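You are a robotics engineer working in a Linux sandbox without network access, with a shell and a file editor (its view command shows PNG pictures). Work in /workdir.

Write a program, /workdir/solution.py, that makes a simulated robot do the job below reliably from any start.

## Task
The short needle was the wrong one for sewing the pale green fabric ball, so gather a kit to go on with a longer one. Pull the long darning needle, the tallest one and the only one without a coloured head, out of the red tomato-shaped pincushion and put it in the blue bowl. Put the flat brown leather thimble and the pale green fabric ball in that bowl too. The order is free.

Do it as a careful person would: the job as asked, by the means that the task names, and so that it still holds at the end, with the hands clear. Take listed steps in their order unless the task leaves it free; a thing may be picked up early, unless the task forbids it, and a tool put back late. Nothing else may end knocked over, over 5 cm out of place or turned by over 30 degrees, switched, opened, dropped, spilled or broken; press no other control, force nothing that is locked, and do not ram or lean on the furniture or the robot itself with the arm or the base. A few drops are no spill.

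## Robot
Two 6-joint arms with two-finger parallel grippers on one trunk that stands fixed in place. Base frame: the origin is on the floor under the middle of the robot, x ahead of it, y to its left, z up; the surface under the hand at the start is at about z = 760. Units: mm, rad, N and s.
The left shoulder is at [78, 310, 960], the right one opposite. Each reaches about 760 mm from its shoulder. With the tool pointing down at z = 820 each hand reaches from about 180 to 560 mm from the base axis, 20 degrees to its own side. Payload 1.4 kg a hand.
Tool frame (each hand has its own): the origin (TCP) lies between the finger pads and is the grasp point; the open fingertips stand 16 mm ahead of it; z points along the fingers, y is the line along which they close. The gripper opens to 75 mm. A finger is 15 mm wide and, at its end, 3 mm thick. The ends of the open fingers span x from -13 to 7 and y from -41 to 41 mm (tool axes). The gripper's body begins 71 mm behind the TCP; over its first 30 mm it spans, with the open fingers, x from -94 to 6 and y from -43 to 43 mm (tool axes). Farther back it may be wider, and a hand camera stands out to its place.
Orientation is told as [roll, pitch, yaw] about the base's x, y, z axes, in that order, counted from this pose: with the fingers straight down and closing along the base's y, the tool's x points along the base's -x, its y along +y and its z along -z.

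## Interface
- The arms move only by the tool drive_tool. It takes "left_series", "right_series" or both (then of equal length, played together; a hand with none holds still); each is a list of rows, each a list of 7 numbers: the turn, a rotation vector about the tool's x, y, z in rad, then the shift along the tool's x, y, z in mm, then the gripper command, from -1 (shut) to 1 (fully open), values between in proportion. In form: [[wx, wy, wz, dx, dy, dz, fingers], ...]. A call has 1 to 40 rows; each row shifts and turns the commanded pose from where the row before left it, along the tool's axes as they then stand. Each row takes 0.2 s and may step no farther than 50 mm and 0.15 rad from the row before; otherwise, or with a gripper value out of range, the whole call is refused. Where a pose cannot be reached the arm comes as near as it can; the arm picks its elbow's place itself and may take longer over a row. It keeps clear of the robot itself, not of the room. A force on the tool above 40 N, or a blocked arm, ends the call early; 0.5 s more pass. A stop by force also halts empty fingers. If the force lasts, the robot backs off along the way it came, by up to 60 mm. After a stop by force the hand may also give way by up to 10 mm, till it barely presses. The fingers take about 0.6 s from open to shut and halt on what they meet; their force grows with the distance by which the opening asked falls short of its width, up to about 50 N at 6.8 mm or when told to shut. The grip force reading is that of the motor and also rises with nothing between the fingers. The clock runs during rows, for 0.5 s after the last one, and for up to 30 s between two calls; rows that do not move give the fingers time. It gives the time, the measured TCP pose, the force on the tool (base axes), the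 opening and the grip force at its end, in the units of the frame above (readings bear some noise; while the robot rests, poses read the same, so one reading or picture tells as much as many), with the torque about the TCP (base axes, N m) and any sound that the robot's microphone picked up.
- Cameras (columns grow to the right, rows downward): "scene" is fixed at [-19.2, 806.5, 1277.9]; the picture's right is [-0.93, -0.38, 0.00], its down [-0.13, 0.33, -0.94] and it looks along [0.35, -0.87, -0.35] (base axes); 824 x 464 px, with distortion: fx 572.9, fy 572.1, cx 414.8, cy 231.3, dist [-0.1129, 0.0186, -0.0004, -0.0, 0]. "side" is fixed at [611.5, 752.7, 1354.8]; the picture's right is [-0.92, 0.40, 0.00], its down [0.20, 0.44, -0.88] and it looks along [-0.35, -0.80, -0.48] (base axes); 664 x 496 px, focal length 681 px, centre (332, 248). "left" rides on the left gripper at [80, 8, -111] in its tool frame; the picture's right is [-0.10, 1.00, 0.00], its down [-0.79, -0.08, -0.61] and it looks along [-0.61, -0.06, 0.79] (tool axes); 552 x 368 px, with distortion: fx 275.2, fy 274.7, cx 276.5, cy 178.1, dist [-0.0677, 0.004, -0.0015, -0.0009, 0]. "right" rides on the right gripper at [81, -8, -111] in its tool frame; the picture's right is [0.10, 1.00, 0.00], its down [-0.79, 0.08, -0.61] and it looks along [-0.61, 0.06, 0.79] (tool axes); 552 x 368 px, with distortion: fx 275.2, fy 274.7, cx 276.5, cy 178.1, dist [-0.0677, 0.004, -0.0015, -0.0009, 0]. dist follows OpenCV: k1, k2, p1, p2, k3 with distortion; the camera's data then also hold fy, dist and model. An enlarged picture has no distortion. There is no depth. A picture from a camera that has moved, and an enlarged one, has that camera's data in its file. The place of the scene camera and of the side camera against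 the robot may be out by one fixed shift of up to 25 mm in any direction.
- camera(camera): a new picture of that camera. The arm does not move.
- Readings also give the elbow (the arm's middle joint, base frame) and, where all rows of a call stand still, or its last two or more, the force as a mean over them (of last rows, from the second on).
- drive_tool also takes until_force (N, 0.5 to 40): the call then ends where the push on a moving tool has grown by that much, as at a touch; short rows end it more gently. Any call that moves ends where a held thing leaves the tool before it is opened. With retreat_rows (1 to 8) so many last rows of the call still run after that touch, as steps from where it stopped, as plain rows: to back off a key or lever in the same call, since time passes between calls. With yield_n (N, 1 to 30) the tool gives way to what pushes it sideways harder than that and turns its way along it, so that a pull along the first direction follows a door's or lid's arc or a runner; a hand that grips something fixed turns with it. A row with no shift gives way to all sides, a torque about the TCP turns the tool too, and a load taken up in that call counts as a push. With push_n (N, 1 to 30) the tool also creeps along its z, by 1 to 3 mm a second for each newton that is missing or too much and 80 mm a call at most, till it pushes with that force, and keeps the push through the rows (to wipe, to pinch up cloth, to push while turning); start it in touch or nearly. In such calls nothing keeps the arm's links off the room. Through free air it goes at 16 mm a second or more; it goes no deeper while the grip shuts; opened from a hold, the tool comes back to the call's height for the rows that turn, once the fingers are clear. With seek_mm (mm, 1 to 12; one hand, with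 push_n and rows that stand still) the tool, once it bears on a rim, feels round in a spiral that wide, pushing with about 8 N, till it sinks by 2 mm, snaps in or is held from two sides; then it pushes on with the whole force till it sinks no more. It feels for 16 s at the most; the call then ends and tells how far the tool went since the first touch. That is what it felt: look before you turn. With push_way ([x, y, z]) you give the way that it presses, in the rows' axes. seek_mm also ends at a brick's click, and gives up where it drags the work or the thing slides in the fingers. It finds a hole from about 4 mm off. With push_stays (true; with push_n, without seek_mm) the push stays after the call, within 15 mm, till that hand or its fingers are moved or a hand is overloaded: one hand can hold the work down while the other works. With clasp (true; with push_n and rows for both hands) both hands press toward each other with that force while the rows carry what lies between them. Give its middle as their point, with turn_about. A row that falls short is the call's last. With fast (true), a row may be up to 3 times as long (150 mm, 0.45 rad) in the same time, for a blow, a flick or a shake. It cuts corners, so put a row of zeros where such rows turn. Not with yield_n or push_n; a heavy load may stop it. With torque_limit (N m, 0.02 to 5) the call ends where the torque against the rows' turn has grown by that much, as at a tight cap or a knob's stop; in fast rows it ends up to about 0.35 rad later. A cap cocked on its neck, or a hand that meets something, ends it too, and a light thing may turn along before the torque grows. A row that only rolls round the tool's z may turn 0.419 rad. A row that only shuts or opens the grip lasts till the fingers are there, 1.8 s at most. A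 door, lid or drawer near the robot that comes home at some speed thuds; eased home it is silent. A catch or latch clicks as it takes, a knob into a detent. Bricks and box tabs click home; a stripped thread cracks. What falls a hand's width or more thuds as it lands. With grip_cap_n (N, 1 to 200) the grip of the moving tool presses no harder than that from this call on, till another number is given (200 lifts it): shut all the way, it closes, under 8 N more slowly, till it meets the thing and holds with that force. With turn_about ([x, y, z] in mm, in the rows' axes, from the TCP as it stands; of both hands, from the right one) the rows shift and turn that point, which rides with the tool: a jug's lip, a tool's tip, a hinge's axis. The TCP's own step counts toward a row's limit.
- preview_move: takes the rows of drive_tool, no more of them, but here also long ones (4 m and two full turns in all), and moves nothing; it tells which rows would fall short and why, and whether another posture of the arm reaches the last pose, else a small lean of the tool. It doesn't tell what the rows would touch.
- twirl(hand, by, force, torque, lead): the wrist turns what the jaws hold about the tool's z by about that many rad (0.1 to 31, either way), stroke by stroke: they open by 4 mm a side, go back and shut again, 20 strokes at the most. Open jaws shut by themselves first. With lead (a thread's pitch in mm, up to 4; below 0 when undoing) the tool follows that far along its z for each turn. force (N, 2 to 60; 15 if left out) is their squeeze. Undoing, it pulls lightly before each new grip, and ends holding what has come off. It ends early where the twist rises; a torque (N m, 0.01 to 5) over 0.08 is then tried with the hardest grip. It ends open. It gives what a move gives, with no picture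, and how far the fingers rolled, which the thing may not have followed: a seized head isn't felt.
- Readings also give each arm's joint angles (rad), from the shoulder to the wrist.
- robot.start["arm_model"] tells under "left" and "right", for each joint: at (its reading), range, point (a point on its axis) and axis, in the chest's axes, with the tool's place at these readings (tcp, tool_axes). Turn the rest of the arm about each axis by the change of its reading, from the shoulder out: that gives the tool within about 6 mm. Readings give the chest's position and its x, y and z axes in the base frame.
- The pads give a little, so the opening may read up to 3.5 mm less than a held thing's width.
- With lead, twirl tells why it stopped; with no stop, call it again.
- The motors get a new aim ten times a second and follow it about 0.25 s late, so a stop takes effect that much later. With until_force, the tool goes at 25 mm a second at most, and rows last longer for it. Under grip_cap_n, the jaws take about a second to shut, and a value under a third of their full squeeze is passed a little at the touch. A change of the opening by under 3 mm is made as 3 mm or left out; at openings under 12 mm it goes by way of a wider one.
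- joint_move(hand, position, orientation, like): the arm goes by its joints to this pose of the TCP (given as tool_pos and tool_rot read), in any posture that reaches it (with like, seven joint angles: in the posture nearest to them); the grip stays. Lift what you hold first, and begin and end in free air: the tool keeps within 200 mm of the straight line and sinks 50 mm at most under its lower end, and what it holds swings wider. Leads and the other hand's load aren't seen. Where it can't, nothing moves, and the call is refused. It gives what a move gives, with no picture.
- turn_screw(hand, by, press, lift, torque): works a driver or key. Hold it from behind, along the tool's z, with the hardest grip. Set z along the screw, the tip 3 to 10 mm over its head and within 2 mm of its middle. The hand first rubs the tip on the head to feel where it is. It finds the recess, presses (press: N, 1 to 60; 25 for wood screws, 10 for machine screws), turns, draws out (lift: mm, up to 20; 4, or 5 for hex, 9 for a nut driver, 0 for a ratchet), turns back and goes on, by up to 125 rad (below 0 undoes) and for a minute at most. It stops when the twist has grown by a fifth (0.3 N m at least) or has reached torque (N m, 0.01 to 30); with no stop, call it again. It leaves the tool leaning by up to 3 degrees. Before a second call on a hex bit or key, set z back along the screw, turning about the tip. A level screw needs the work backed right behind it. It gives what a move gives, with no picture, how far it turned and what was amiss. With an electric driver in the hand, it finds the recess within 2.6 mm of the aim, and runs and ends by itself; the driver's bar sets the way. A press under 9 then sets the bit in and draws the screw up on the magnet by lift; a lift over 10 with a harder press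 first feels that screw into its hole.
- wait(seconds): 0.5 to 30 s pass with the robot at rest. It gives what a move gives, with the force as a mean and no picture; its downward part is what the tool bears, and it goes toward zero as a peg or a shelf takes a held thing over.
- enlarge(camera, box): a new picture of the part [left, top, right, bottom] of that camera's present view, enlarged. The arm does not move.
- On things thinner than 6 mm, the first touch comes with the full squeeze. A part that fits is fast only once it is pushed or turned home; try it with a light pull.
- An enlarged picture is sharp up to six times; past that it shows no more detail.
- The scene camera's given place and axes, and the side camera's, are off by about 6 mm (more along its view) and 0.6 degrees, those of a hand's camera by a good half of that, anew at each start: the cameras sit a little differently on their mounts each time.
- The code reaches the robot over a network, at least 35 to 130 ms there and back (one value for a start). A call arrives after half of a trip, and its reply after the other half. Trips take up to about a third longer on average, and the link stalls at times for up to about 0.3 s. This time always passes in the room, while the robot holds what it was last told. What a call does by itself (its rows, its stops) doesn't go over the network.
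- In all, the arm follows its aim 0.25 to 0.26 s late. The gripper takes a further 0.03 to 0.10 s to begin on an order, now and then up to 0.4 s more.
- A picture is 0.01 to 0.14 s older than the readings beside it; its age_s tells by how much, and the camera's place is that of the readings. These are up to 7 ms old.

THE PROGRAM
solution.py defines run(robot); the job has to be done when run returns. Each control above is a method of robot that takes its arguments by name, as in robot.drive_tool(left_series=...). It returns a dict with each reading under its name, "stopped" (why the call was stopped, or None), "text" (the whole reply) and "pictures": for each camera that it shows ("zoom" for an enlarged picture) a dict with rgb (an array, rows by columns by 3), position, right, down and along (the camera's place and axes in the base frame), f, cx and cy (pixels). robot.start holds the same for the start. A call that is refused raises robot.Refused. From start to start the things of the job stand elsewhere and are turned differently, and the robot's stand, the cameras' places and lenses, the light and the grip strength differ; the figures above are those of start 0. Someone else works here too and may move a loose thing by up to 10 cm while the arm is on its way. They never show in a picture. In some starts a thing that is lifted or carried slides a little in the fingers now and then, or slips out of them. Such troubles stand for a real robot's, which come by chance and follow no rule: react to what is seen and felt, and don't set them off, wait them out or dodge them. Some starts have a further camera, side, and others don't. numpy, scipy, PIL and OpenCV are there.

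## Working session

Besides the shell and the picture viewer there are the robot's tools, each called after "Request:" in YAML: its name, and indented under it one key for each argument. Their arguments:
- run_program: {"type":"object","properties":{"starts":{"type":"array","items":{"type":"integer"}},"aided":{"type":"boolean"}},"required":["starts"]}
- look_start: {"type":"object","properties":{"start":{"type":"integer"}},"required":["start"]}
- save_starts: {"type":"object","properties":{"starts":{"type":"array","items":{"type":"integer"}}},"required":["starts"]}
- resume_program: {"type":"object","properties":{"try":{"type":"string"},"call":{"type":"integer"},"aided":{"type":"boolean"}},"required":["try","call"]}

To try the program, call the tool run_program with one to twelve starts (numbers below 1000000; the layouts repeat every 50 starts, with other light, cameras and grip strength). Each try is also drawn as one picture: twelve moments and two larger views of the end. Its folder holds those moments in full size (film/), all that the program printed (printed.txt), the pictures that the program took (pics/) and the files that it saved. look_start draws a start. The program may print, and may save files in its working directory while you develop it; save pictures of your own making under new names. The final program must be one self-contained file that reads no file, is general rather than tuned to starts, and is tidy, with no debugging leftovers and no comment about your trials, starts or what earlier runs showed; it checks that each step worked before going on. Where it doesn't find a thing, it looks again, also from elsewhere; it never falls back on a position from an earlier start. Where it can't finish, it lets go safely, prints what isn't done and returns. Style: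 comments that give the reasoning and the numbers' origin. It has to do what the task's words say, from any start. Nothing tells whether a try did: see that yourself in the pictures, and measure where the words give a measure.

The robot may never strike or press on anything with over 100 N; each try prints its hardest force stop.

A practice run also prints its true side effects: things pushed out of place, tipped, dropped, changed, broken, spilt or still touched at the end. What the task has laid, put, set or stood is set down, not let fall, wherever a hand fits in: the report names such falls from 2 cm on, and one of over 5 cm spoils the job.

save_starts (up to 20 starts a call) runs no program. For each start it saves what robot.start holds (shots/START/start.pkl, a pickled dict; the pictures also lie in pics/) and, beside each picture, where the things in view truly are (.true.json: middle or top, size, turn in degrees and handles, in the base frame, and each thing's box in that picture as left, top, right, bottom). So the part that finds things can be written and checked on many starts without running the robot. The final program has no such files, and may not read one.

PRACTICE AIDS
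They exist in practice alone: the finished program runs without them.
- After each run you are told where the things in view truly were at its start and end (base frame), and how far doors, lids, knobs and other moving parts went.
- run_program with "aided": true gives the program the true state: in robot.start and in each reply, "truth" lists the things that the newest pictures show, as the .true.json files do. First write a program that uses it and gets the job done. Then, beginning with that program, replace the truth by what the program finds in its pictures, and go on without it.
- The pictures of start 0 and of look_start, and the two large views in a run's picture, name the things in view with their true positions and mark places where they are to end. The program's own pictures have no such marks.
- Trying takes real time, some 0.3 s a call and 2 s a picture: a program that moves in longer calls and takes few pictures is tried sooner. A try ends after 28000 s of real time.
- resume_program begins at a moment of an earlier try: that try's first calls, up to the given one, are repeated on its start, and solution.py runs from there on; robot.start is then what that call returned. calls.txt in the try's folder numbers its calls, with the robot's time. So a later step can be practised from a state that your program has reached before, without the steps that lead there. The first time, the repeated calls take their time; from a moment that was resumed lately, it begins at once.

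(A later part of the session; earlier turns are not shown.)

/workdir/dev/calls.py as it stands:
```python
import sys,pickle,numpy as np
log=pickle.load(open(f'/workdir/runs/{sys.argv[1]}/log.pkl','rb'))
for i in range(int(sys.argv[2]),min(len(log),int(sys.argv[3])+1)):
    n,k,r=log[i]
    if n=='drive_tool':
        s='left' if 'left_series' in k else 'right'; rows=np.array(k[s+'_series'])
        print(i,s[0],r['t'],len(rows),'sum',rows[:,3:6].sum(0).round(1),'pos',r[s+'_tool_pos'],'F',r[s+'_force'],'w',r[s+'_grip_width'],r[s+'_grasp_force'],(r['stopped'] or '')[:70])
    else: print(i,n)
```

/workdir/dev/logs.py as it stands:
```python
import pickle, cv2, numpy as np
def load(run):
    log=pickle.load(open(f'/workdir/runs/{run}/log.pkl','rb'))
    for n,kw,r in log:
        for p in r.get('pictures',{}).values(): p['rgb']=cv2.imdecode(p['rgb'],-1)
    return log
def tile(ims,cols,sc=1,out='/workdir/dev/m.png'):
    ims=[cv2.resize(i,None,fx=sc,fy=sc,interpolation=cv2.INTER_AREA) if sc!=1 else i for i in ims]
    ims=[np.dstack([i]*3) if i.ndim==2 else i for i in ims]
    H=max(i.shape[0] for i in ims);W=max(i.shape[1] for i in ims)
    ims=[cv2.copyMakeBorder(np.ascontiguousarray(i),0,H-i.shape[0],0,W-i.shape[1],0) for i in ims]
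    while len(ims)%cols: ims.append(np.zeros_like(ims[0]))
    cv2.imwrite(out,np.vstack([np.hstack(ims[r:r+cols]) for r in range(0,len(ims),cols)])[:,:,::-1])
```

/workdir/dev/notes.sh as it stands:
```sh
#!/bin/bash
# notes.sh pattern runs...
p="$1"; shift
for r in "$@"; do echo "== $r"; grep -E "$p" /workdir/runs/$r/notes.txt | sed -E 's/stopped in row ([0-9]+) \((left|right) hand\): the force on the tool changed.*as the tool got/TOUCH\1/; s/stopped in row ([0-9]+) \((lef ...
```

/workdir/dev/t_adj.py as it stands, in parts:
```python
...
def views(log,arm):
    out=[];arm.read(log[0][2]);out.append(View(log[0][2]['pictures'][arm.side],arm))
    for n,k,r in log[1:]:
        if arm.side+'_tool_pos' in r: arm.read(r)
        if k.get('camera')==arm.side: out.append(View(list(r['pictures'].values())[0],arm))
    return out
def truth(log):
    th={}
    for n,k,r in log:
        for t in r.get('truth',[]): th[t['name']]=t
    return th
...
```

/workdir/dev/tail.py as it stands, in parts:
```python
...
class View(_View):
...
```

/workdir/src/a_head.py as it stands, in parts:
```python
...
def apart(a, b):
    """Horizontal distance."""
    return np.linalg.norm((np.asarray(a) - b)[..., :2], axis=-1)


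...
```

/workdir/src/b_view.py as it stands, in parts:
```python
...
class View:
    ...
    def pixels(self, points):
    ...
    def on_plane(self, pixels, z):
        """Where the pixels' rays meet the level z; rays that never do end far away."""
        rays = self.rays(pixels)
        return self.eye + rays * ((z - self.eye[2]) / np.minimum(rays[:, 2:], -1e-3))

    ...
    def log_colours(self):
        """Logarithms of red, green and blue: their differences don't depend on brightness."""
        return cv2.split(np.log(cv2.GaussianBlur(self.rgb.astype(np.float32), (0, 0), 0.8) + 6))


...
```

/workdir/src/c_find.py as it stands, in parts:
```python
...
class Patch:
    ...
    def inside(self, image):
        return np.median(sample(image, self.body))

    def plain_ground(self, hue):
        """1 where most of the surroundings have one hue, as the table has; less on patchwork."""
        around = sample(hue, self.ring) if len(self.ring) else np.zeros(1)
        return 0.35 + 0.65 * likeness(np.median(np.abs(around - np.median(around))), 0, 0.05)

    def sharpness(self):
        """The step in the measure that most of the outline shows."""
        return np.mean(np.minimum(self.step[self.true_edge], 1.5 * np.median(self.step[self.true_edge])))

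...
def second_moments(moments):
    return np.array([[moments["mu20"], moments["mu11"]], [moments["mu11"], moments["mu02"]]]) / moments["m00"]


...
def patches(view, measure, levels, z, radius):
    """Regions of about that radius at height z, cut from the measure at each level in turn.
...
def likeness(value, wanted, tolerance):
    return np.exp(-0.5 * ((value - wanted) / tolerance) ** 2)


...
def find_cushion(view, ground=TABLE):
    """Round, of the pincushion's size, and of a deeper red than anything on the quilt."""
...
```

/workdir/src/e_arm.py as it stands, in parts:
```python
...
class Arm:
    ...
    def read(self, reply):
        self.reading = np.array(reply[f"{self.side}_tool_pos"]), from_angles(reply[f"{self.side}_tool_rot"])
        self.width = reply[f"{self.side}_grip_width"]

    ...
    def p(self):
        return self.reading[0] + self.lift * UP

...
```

```bash
cd /workdir; python3 dev/calls.py 008_start1 58 63;python3 dev/calls.py 008_start1 79 83; echo; python3 dev/calls.py 008_start4 51 56; python3 dev/calls.py 008_start4 63 66; echo; python3 dev/calls.py 008_start2 51 54; echo; python3 dev/calls.py 008_start3 27 31; python3 dev/calls.py 008_start3 49 52;  dev/notes.sh 'needle|sight thim|survey thim' 008_start2 008_start5 008_start8; dev/notes.sh 'sight bowl|set down' 008_start12
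```

```text
58 camera
59 r 86.3 4 sum [ 7.9  1.2 22.9] pos [428.4, 78.6, 817.0] F [0.8, 1.1, 0.6] w 18.9 16.3 
60 r 88.5 4 sum [ 8.1 -1.1 17.1] pos [426.7, 79.9, 797.5] F [1.1, 1.0, 0.0] w 18.9 16.6 
61 r 89.4 5 sum [ 4.5 -0.7 12.5] pos [426.6, 80.0, 796.7] F [-6.5, -8.1, -0.9] w 18.9 16.0 stopped in row 1 (right hand): the force on the tool changed by as muc
62 r 91.0 4 sum [0. 0. 0.] pos [426.1, 80.2, 798.4] F [-2.7, -4.3, -0.4] w 32.9 0.2 
63 r 93.0 7 sum [-17.7   3.6 -59. ] pos [426.9, 81.3, 864.1] F [-7.4, -7.1, -0.6] w 32.9 0.1 
79 camera
80 r 117.5 3 sum [ 8.9  8.1 19.4] pos [411.1, 74.8, 812.7] F [-3.9, -6.0, -0.1] w 24.6 16.3 
81 r 118.5 2 sum [-0.8  1.9  7.6] pos [412.6, 77.2, 812.7] F [-8.6, -12.7, -1.0] w 24.6 16.1 
82 r 119.3 8 sum [ 5.2  5.5 20.1] pos [414.1, 78.9, 814.2] F [2.3, 2.4, 1.0] w 24.6 16.1 stopped in row 1 (right hand): the force on the tool changed by as muc
83 r 120.9 4 sum [0. 0. 0.] pos [413.9, 77.4, 816.2] F [-3.7, -5.1, -0.4] w 38.4 0.0 

51 camera
52 r 67.1 4 sum [11.6 -0.3 27.7] pos [551.7, -180.3, 812.5] F [-8.6, -1.2, 1.1] w 46.0 0.0 
53 r 68.7 5 sum [ 9.2 -1.9 23. ] pos [554.3, -181.8, 787.5] F [-2.6, -0.3, 1.2] w 46.0 0.1 
54 r 69.6 7 sum [ 6.3  0.9 18.7] pos [554.5, -181.3, 785.3] F [3.2, 0.9, -0.1] w 46.0 0.0 stopped in row 2 (right hand): the force on the tool changed by as muc
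55 r 73.6 4 sum [0. 0. 0.] pos [552.5, -181.9, 788.6] F [0.3, 0.4, 0.0] w 0.0 30.5 
56 r 75.3 6 sum [-19.8  -0.5 -56.6] pos [549.5, -183.4, 835.9] F [0.3, 0.7, -1.6] w 0.0 30.5 
63 r 82.5 4 sum [13.4  0.3 27.1] pos [422.8, -134.2, 822.6] F [0.1, 0.5, 2.5] w 56.9 0.1 
64 r 84.0 5 sum [10.   1.2 23.3] pos [419.7, -135.4, 797.0] F [0.4, 0.3, 2.2] w 53.9 0.2 
65 r 86.0 7 sum [ 4.9  0.9 19.2] pos [421.2, -133.4, 779.4] F [-0.5, -0.7, 2.8] w 53.9 0.0 
66 r 89.1 4 sum [0. 0. 0.] pos [421.7, -133.8, 777.7] F [-3.9, -0.9, 1.5] w 25.5 14.5 

51 l 71.5 4 sum [ 9.1  1.3 28.6] pos [431.9, -69.9, 812.0] F [-4.5, 6.1, 1.6] w 54.0 0.0 
52 l 73.1 5 sum [13.7  0.4 22.5] pos [427.0, -66.4, 786.0] F [1.2, -1.1, 2.2] w 54.0 0.1 
53 l 74.2 7 sum [ 6.2  1.1 18.5] pos [424.7, -64.0, 783.0] F [-1.1, 1.5, -0.6] w 54.0 0.0 stopped in row 2 (left hand): the force on the tool changed by as much
54 l 76.7 4 sum [0. 0. 0.] pos [424.3, -64.4, 784.9] F [-5.1, 6.9, 0.4] w 25.0 15.1 

27 camera
28 l 38.6 3 sum [-1.6 -6.5 22.6] pos [431.2, 32.7, 825.1] F [0.0, 0.8, 0.6] w 0.0 53.5 
29 l 40.1 5 sum [-2.   1.7 22. ] pos [430.9, 33.2, 809.3] F [5.0, -1.5, 4.1] w 0.0 53.7 
30 l 41.9 7 sum [-1.4  1.2 20.3] pos [430.4, 32.2, 801.5] F [1.8, 0.0, 0.8] w 0.0 55.1 stopped in row 6 (left hand): the force on the tool changed by as much
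31 l 43.5 4 sum [0. 0. 0.] pos [430.4, 32.2, 801.5] F [0.7, -0.4, 0.6] w 14.1 0.1 
49 r 67.4 4 sum [20.9  0.  23.7] pos [457.8, -272.3, 820.4] F [0.1, 0.1, 2.3] w 46.0 0.0 
50 r 68.8 4 sum [ 9.  -1.2 20.4] pos [458.9, -274.5, 799.0] F [0.3, 0.8, 2.3] w 46.0 0.0 
51 r 70.8 7 sum [ 7.   0.6 19.8] pos [459.3, -274.1, 782.1] F [-0.9, 0.5, 5.2] w 46.0 0.0 
52 r 73.6 4 sum [0. 0. 0.] pos [463.6, -272.9, 781.5] F [-1.6, -0.2, 3.1] w 20.1 15.9 
== 008_start2
[7] survey thimble (([ 489.  -204.2  766. ] 0.78) ([428.7 -55.7 766. ] 0.37))
[15] needle ([540.8 214.7 831.5] [-0.5  0.4  0.7])
[22] survey thimble (([ 500.1 -224.8  766. ] 1.14) ([434.6 -55.7 766. ] 0.27))
[24] sight thimble (([ 497.1 -224.   766. ] 0.80 -144.64 True))
[27] sight thimble (([ 498.7 -226.6  766. ] 0.58 -144.90 True))
[44] sight thimble (([413.6 108.5 766. ] 0.65 -137.65 True))
== 008_start5
[7] survey thimble (([ 563.  -131.8  766. ] 1.02) ([ 427.1 -121.1  766. ] 0.56) ([598.1 -70.  766. ] 0.20))
[15] needle ([593.4 172.7 841.5] [0.2 0.3 0.9])
[20] at needle [0.2 0.5 0.4] None
[27] set down needle [ 18.8  10.8 -11.5] middle z 777.48 axes z [-0.2 -0.1 -1. ] x [-0.9 -0.5  0.2]
[30] down needle [ 0.1 -0.7  0.4] None 0.00
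[43] survey thimble (([ 564.6 -129.4  766. ] 0.79) ([ 428.1 -113.1  766. ] 0.16))
[45] sight thimble (([ 567.7 -125.1  766. ] 0.19 -177.99 True))
[51] survey thimble (([ 568.5 -128.8  766. ] 0.66) ([ 427.  -109.9  766. ] 0.28))
[53] sight thimble (([ 567.8 -124.5  766. ] 0.16 -178.82 True))
[55] sight thimble (([ 427.7 -102.6  766. ] 0.17 70.00 True))
[62] survey thimble (([ 554.3 -141.2  766. ] 0.88) ([ 419.8 -134.9  766. ] 0.46))
[65] sight thimble (([ 555.  -128.2  766. ] 0.28 -179.11 True))
[67] sight thimble (([ 426.7 -104.3  766. ] 0.09 67.50 True))
[77] survey thimble (([ 572.6 -126.7  766. ] 0.70) ([ 425.8 -111.8  766. ] 0.10))
[79] sight thimble (([ 552.  -130.6  766. ] 0.18 165.84 False))
[81] sight thimble (([ 427.8 -103.5  766. ] 0.16 69.18 True))
[92] survey thimble (([ 562.2 -142.7  766. ] 0.68) ([ 411.1 -131.7  766. ] 0.22))
[95] sight thimble (([ 566.9 -123.6  766. ] 0.22 -177.96 True))
[97] sight thimble (([ 426.3 -105.7  766. ] 0.15 67.08 True))
== 008_start8
[7] survey thimble (([ 458.  -172.4  766. ] 0.82) ([329.5 -67.5 766. ] 0.67))
[15] needle ([491.4 227.3 842. ] [0.2 0.3 0.9])
[23] at needle [1.7 0.9 0.4] None
[30] set down needle [ 17.9   9.6 -11.3] middle z 777.58 axes z [-0.2 -0.1 -1. ] x [-0.9 -0.5  0.2]
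[33] down needle [-0.  -1.3  3.3] None 0.00
[46] survey thimble (([497.7 112.8 766. ] 0.15) ([326.8 -45.1 766. ] 0.09) ([ 459.3 -163.7  766. ] 0.08))
[48] sight thimble (([ 465.2 -173.2  766. ] 0.17 161.61 True))
[54] survey thimble (([ 463.3 -167.2  766. ] 0.19) ([ 675.2 -117.6  766. ] 0.17) ([326.9 -44.8 766. ] 0.09))
[56] sight thimble ()
[58] sight thimble ()
[65] survey thimble (([ 458.7 -180.3  766. ] 0.83) ([328.  -75.8 766. ] 0.66) ([ 535.6 -156.9  766. ] 0.35))
[68] sight thimble (([ 463.5 -172.5  766. ] 0.19 157.38 True))
[70] sight thimble ()
[80] survey thimble (([ 458.6 -169.8  766. ] 0.35) ([ 531.1 -125.   766. ] 0.22) ([320.2 -42.9 766. ] 0.11))
[82] sight thimble ()
[84] sight thimble ()
[95] survey thimble (([ 458.6 -177.5  766. ] 0.67) ([324.  -66.5 766. ] 0.67) ([ 641.4 -257.2  766. ] 0.18))
[98] sight thimble ()
[100] sight thimble ()
== 008_start12
[30] sight bowl (([529.4  -7.  803. ] 0.31 0.00 True))
[50] sight bowl (([531.2  11.3 803. ] 0.47 0.00 True))
[50] set down thimble [ -3.9   2.7 -18.3] middle z 773.93 axes z [ 0.3 -0.2 -0.9] x [-0.5  0.8 -0.3]
[58] sight bowl (([532.2  12.8 803. ] 0.53 0.00 True) ([599.7 -25.6 803. ] 0.08 0.00 False))
[72] sight bowl (([530.1  13.  803. ] 0.56 0.00 True))
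[72] set down ball [-20.7  -0.3 -18. ] middle z 783.47 axes z [ 0.3  0.  -0.9] x [-0.9 -0.1 -0.3]
[79] sight bowl (([531.6  11.5 803. ] 0.49 0.00 True))
```

```bash
cd /workdir; cat > dev/pics.py <<'E'
import sys; sys.path.insert(0,'dev')
from logs import *
# pics.py cols scale run:i,j,k run:all ...
ims=[]
for a in sys.argv[3:]:
    run,w=a.split(':'); log=load(run)
    want=None if w=='all' else range(*map(int,w.split('-'))) if '-' in w else [int(x) for x in w.split(',')]
    for i,(n,k,r) in enumerate(log):
        if i and r['pictures'] and (want is None or i in want):
            im=np.ascontiguousarray(list(r['pictures'].values())[0]['rgb']); cv2.putText(im,run.split('start')[1]+':'+str(i),(5,360),0,0.9,(255,255,0),2); ims.append(im)
tile(ims,int(sys.argv[1]),float(sys.argv[2]))
E
python3 dev/pics.py 4 0.75 008_start2:9-16 008_start12:28-32 008_start5:44-56 008_start8:47-57
```

```text
(no output)
```

View /workdir/dev/m.png

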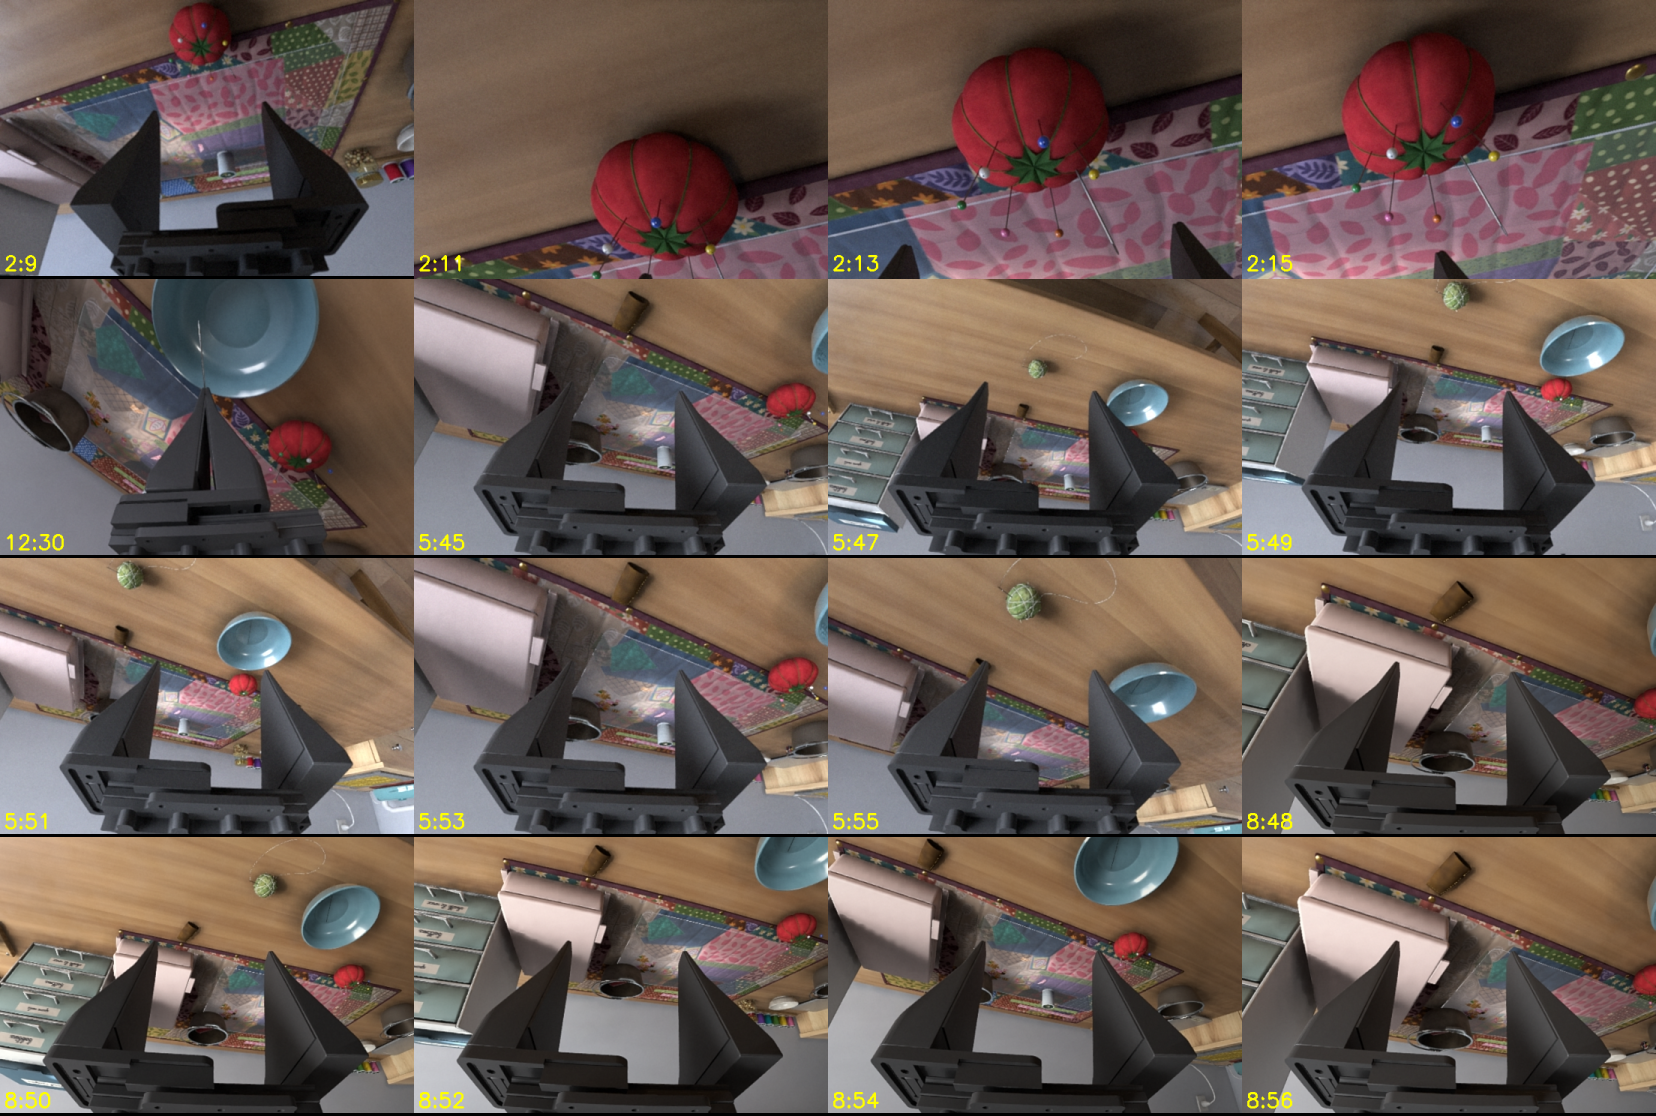

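```bash
cd /workdir; python3 dev/calls.py 008_start2 6 15; python3 - <<'E'
import pickle,numpy as np
np.set_printoptions(suppress=True,precision=2,linewidth=200)
log=pickle.load(open('runs/008_start2/log.pkl','rb'))
for i in (8,10,12,14): print(log[i][2]['left_joint angles'],log[i][2]['left_tool_rot'],np.array(log[i][1]['left_series'])[0])
for i in (11,13,15): print(log[i][1],{k:v for k,v in log[i][2]['pictures']['zoom'].items() if k!='rgb'})
E
dev/notes.sh 'cush' 008_start2
```

```text
6 l 8.1 4 sum [  -1.3 -113.8  -10.6] pos [348.7, 42.6, 981.1] F [0.6, -1.1, 1.1] w 74.9 0.1 
7 camera
8 l 12.1 10 sum [-119.4  219.6  127.8] pos [552.0, 210.3, 891.1] F [-9.4, 1.5, -1.9] w 74.9 0.0 
9 camera
10 l 13.5 3 sum [18.5 47.1 -1.3] pos [547.1, 258.0, 881.0] F [1.2, -0.2, -0.2] w 74.9 0.0 
11 enlarge
12 l 14.7 2 sum [  0.4 -50.    1. ] pos [529.2, 212.7, 872.1] F [1.1, 0.9, -1.6] w 74.9 0.2 
13 enlarge
14 l 15.8 2 sum [  0.4 -50.    1. ] pos [525.9, 162.5, 881.3] F [-5.2, 2.5, -2.3] w 74.9 0.1 
15 enlarge
[0.175, 1.059, 0.0, 0.569, 1.326, 1.555, 0.002] [-0.017, -0.189, -0.173] [-0.    0.01 -0.02 -9.4  22.96 13.27  1.  ]
[0.072, 0.627, 0.0, 1.417, 0.632, 1.503, -0.094] [-0.021, -0.469, -0.176] [ 0.   -0.09  0.    6.15 15.71  0.12  1.  ]
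[0.175, 0.621, 0.0, 1.454, 0.637, 1.539, -0.01] [-0.028, -0.429, -0.185] [ -0.     0.     0.     0.22 -24.99   0.48   1.  ]
[0.284, 0.62, 0.0, 1.426, 0.635, 1.588, 0.091] [-0.028, -0.459, -0.185] [  0.     0.     0.     0.22 -24.99   0.48   1.  ]
{'camera': 'left', 'box': [86, 2, 308, 150]} {'position': array([425.4, 289.9, 941.8]), 'right': array([0.27, 0.96, 0.02]), 'down': array([ 0.42, -0.14,  0.9 ]), 'along': array([ 0.87, -0.23, -0.44]), 'f': 643.5, 'cx': 474.7, 'cy': 438.1, 'age_s': 0.035}
{'camera': 'left', 'box': [167, 20, 384, 165]} {'position': array([414. , 245.2, 939.9]), 'right': array([0.28, 0.96, 0.02]), 'down': array([ 0.44, -0.14,  0.89]), 'along': array([ 0.85, -0.24, -0.46]), 'f': 677.5, 'cx': 278.0, 'cy': 403.5, 'age_s': 0.043}
{'camera': 'left', 'box': [239, 0, 465, 151]} {'position': array([408.9, 195.5, 945.3]), 'right': array([0.28, 0.96, 0.02]), 'down': array([ 0.42, -0.14,  0.9 ]), 'along': array([ 0.87, -0.24, -0.44]), 'f': 628.6, 'cx': 89.5, 'cy': 434.1, 'age_s': 0.018}
== 008_start2
[7] survey pincushion (([564.  208.2 782. ] 0.87))
[9] sight pincushion (([545.5 208.5 782. ] 1.12 0.00 True))
[22] survey pincushion (([581.2 201.  782. ] 0.79))
```

```bash
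cd /workdir; cat > dev/rv.py <<'E'
import sys,glob,time; sys.path.insert(0,'/workdir/dev')
from logs import *
for f in sorted(glob.glob('/workdir/src/[a-z]_*.py')): exec(compile(open(f).read(),f,'exec'))
def note(*a): pass
np.set_printoptions(suppress=True,precision=1,linewidth=200)
def run_views(run):
    log=load(run); out={}
    for i,d in pickle.load(open(f'/workdir/runs/{run}/views.pkl','rb')):
        v=View.__new__(View); v.__dict__.update(d); v.rgb=np.ascontiguousarray(list(log[i][2]['pictures'].values())[0]['rgb'])
        v.truth={t['name']:t for t in log[i][2].get('truth',[])}; v.zoom=log[i][0]=='enlarge'; v.side=log[i][1]['camera']; out[i]=v
    return log,out
E
cat > dev/t1.py <<'E'
from rv import *
for run in sorted(glob.glob('runs/008*')):
    log,V=run_views(run[5:]); print(run)
    for i in (3,5,7,9,11,13,15):
        v=V[i]; s=max(find_cushion(v),key=lambda s:s.score,default=None)
        if s and 'pincushion' in v.truth: print('  ',i,(s.place-v.truth['pincushion']['centre'])[:2],'%.1f'%s.score,end='')
    print()
E
python3 dev/t1.py
```

```text
runs/008_start1
   3 [-20.8  -5. ] 0.3   5 [-19.6  -1.1] 0.9   7 [-28.8  -3.3] 0.8   9 [-1.5  0.6] 1.1   11 [-0.4  1.5] 1.2   13 [0.6 1.2] 1.2   15 [ 1.2 -0.8] 1.2
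runs/008_start12
   3 [ 25.9 -27. ] 0.9   5 [ 24.6 -21.7] 1.0   7 [  5.9 -27.5] 1.0   9 [16.5 -2.3] 1.1   11 [8.8 3.1] 0.6   13 [11.  -1.5] 0.9   15 [11.2 -2.8] 1.1
runs/008_start2
   3 [-44.1  -2.4] 0.1   5 [-37.2   4.7] 0.6   7 [-37.3   3.7] 0.6   9 [-24.5   8.5] 1.1   11 [ 41.6 -10.8] 0.9   13 [-3.3  3.5] 1.1   15 [-5.2  2.2] 1.1
runs/008_start3
   3 [-38.6  13.7] 0.6   5 [-33.6  11.6] 0.7   7 [-27.3  12.7] 0.8   9 [-2.   3.8] 1.1   11 [-0.2  4.9] 1.2   13 [-1.6  5.8] 1.1   15 [-3.2  6.1] 1.1
runs/008_start4
   3 [-29.2  -0.9] 0.8   5 [-25.    0.6] 1.0   7 [-26.2  -2.2] 0.8   9 [0.2 4. ] 1.1   11 [0.8 3.1] 1.2   13 [0.9 1.7] 1.1   15 [1.1 1.1] 1.1
runs/008_start5
   3 [ 23.4 -16.1] 0.9   5 [ 25.4 -14. ] 1.0   7 [  8.1 -19.8] 0.9   9 [2.2 1.7] 1.1   11 [2.4 3. ] 1.2   13 [3.7 0.4] 1.2   15 [ 1.1 -3.3] 1.2
runs/008_start6
   3 [-30.8  -0.8] 0.3   5 [-23.7   2.1] 0.8   7 [-24.2   1.6] 0.8   9 [-0.8  1.6] 1.1   11 [-0.8  0.9] 1.2   13 [-1.1  1.9] 1.2   15 [-1.3  1.5] 1.2
runs/008_start8
   3 [ -8.3 -10.2] 1.2   5 [-2.8 -4.8] 1.2   7 [ -5.5 -10.6] 1.1   9 [0.1 0.2] 1.1   11 [2.  2.3] 1.2   13 [2.  0.9] 1.2   15 [ 1.3 -0.2] 1.2
```

```bash
cd /workdir; head -14 runs/008_start2/calls.txt | cut -c1-150; cat > solution.py <<'E'
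import numpy as np
def run(robot):
    def shot(tag):
        r=robot.camera(camera='left'); p=r['pictures']['left']; im=p['rgb'].astype(float)
        m=(im[...,0]>2.6*im[...,1])&(im[...,0]>70); v,u=np.nonzero(m[:160])
        print(tag,r.get('taken'),np.median(u),np.median(v),np.round(p['position'],1),np.round(p['along'],3),p['age_s'])
    shot(0); shot(1)
    for k in range(3):
        r=robot.wait(seconds=0.5); print(r['t'],r['left_tool_pos'],r['left_joint angles']); shot(k+2)
E
```

```text
1 2.5 s drive_tool
2 5.1 s drive_tool
3 5.2 s camera
4 6.5 s drive_tool
5 6.6 s camera
6 8.1 s drive_tool
7 8.2 s camera
8 12.1 s drive_tool
9 12.2 s camera
10 13.5 s drive_tool
11 13.6 s enlarge
12 14.7 s drive_tool
13 14.8 s enlarge
14 15.8 s drive_tool
```

Request:
resume_program:
  try: "008_start2"
  call: 10

```text
start 2: the program ran to its end; ended at 18 s after 8 calls; force stops 0; side effects: none; picture: runs/009_start2/film.png
truly, at the start (base frame, mm): scrap bowl middle [403.0, 94.0, 782.0], turned 48.0 degrees; leather thimble middle [490.0, -228.0, 766.0], turned -144.0 degrees; fabric ball middle [430.0, -80.0, 775.0], turned -90.0 degrees
truly, at the end (base frame, mm): long darning needle middle [583.0, 219.0, 811.0], turned -124.0 degrees; scrap bowl middle [403.0, 94.0, 782.0], turned 48.0 degrees; leather thimble middle [490.0, -228.0, 766.0], turned -144.0 degrees; fabric ball middle [430.0, -80.0, 775.0], turned -90.0 degrees; glass-headed pin middle [564.0, 219.0, 804.0], turned -73.0 degrees; glass-headed pin middle [548.0, 208.0, 802.0], turned -21.0 degrees; glass-headed pin middle [552.0, 190.0, 804.0], turned 30.0 degrees; glass-headed pin middle [593.0, 202.0, 802.0], turned -176.0 degrees; glass-headed pin middle [584.0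, 185.0, 804.0], turned 133.0 degrees; glass-headed pin middle [566.0, 177.0, 802.0], turned 81.0 degrees; pincushion middle [570.0, 200.0, 782.0], turned 90.0 degrees; frosted craft mat middle [785.0, 150.0, 765.0], turned -90.0 degrees; pot of finished beads middle [680.0, 515.0, 790.0], turned 10.0 degrees; stray fabric scrap middle [734.0, 41.0, 766.0], its own corners [[728.0, 55.0, 766.0], [727.0, 33.0, 766.0], [739.0, 32.0, 766.0], [740.0, 43.0, 766.0]], 100% lying open; finished fabric bead middle [705.0, 500.0, 777.0], turned -90.0 degrees; stray fabric scrap middle [810.0, 126.0, 766.0], its own corners [[799.0, 131.0, 766.0], [796.0, 125.0, 766.0], [828.0, 120.0, 766.0], [817.0, 129.0, 766.0]], 100% lying open
truly, parts that move: bail of the pot of finished beads turns from 0 (shut) to 165 (open) degrees: -0 at the start, -0 to -0 on the way, -0 at the end
0  208.0 102.0 [425.3 289.9 941.9] [ 0.866 -0.231 -0.444] 0.035
1  206.0 103.0 [422.5 290.2 939.7] [ 0.86  -0.23  -0.455] 0.032
14.9 [542.3, 258.6, 878.2] [0.072, 0.627, 0.0, 1.424, 0.644, 1.503, -0.094]
2  204.0 73.0 [425.5 290.1 943.2] [ 0.865 -0.231 -0.445] 0.021
16.1 [542.4, 258.7, 878.3] [0.072, 0.627, 0.0, 1.424, 0.644, 1.503, -0.094]
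3  201.0 73.0 [425.6 290.2 943.3] [ 0.865 -0.231 -0.445] 0.042
17.4 [542.5, 258.7, 878.4] [0.07, 0.627, 0.0, 1.424, 0.644, 1.503, -0.094]
4  201.0 73.0 [425.6 290.2 943.3] [ 0.866 -0.231 -0.444] 0.041
```

```bash
cd /workdir; cat > dev/t2.py <<'E'
from rv import *
ims=[]
for run,idx in (('008_start5',(45,53,65)),('008_start8',(48,56,68,82)),('007_start0',(43,46)),('008_start2',(27,)),('008_start4',(48,51))):
    log,V=run_views(run)
    for i in idx:
        view=V[i]; T=np.array(view.truth['leather thimble']['centre'])
        red, green, blue = view.log_colours(); z=766
        measure = -blue - 3 * np.maximum(blue - green, 0)
        best=None
        for patch in patches(view, measure, -np.arange(2.4, 4.9, 0.1), z, 18):
            outline = view.on_plane(patch.outline, z)[:, :2].astype(np.float32); m=cv2.moments(outline)
            place = np.array([m["m10"] / m["m00"], m["m01"] / m["m00"], z])
            if apart(place,T)>25: continue
            w,l=np.sqrt(12*np.linalg.eigvalsh(second_moments(m)))
            f=[likeness(l,47,6.5),likeness(w,24,4),likeness(patch.fill,.97,.1),min(patch.sharpness()/.6,1.2),patch.plain_ground(red-green)]
            if best is None or np.prod(f)>best[0]: best=(np.prod(f),f,l,w,patch,patch.inside(red-blue),patch.inside(red-green))
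        u,v=view.pixels(T).astype(int); im=view.rgb.copy()
        if best:
            print(run,i,'%.2f'%best[0],np.round(best[1],2).tolist(),'l %.0f w %.0f'%best[2:4],'rb %.2f rg %.2f'%best[5:])
            for p in best[4].outline.astype(int)[::2]: im[p[1],p[0]]=(0,255,0)
        else: print(run,i,None)
        v=max(v,45); ims.append(cv2.resize(im[v-45:v+45,u-50:u+50],None,fx=4,fy=4,interpolation=cv2.INTER_NEAREST))
tile(ims,4)
E
python3 dev/t2.py
```

```text
008_start5 45 0.19 [0.97, 0.44, 0.56, 0.86, 0.96] l 49 w 29 rb 0.71 rg 0.28
008_start5 53 0.16 [0.97, 0.36, 0.58, 0.83, 0.93] l 49 w 30 rb 0.69 rg 0.28
008_start5 65 0.28 [1.0, 0.49, 0.67, 0.88, 0.97] l 46 w 29 rb 0.69 rg 0.28
008_start8 48 0.17 [0.57, 0.94, 0.47, 0.73, 0.91] l 54 w 25 rb 0.82 rg 0.32
008_start8 56 0.06 [0.97, 0.86, 0.1, 0.77, 0.88] l 48 w 22 rb 0.84 rg 0.32
008_start8 68 0.19 [0.96, 0.98, 0.43, 0.51, 0.94] l 49 w 25 rb 0.81 rg 0.33
008_start8 82 0.04 [0.18, 0.85, 0.37, 0.8, 0.9] l 59 w 26 rb 0.82 rg 0.33
007_start0 43 0.47 [1.0, 0.71, 1.0, 0.67, 0.99] l 47 w 27 rb 0.73 rg 0.29
007_start0 46 0.48 [0.99, 0.96, 0.7, 0.73, 0.98] l 48 w 25 rb 0.71 rg 0.28
008_start2 27 0.58 [0.75, 0.95, 0.99, 0.82, 0.99] l 52 w 25 rb 0.70 rg 0.26
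008_start4 48 0.72 [0.91, 0.99, 0.88, 0.91, 0.99] l 50 w 23 rb 0.69 rg 0.28
008_start4 51 0.83 [0.99, 0.95, 1.0, 0.89, 0.99] l 48 w 23 rb 0.74 rg 0.29
```

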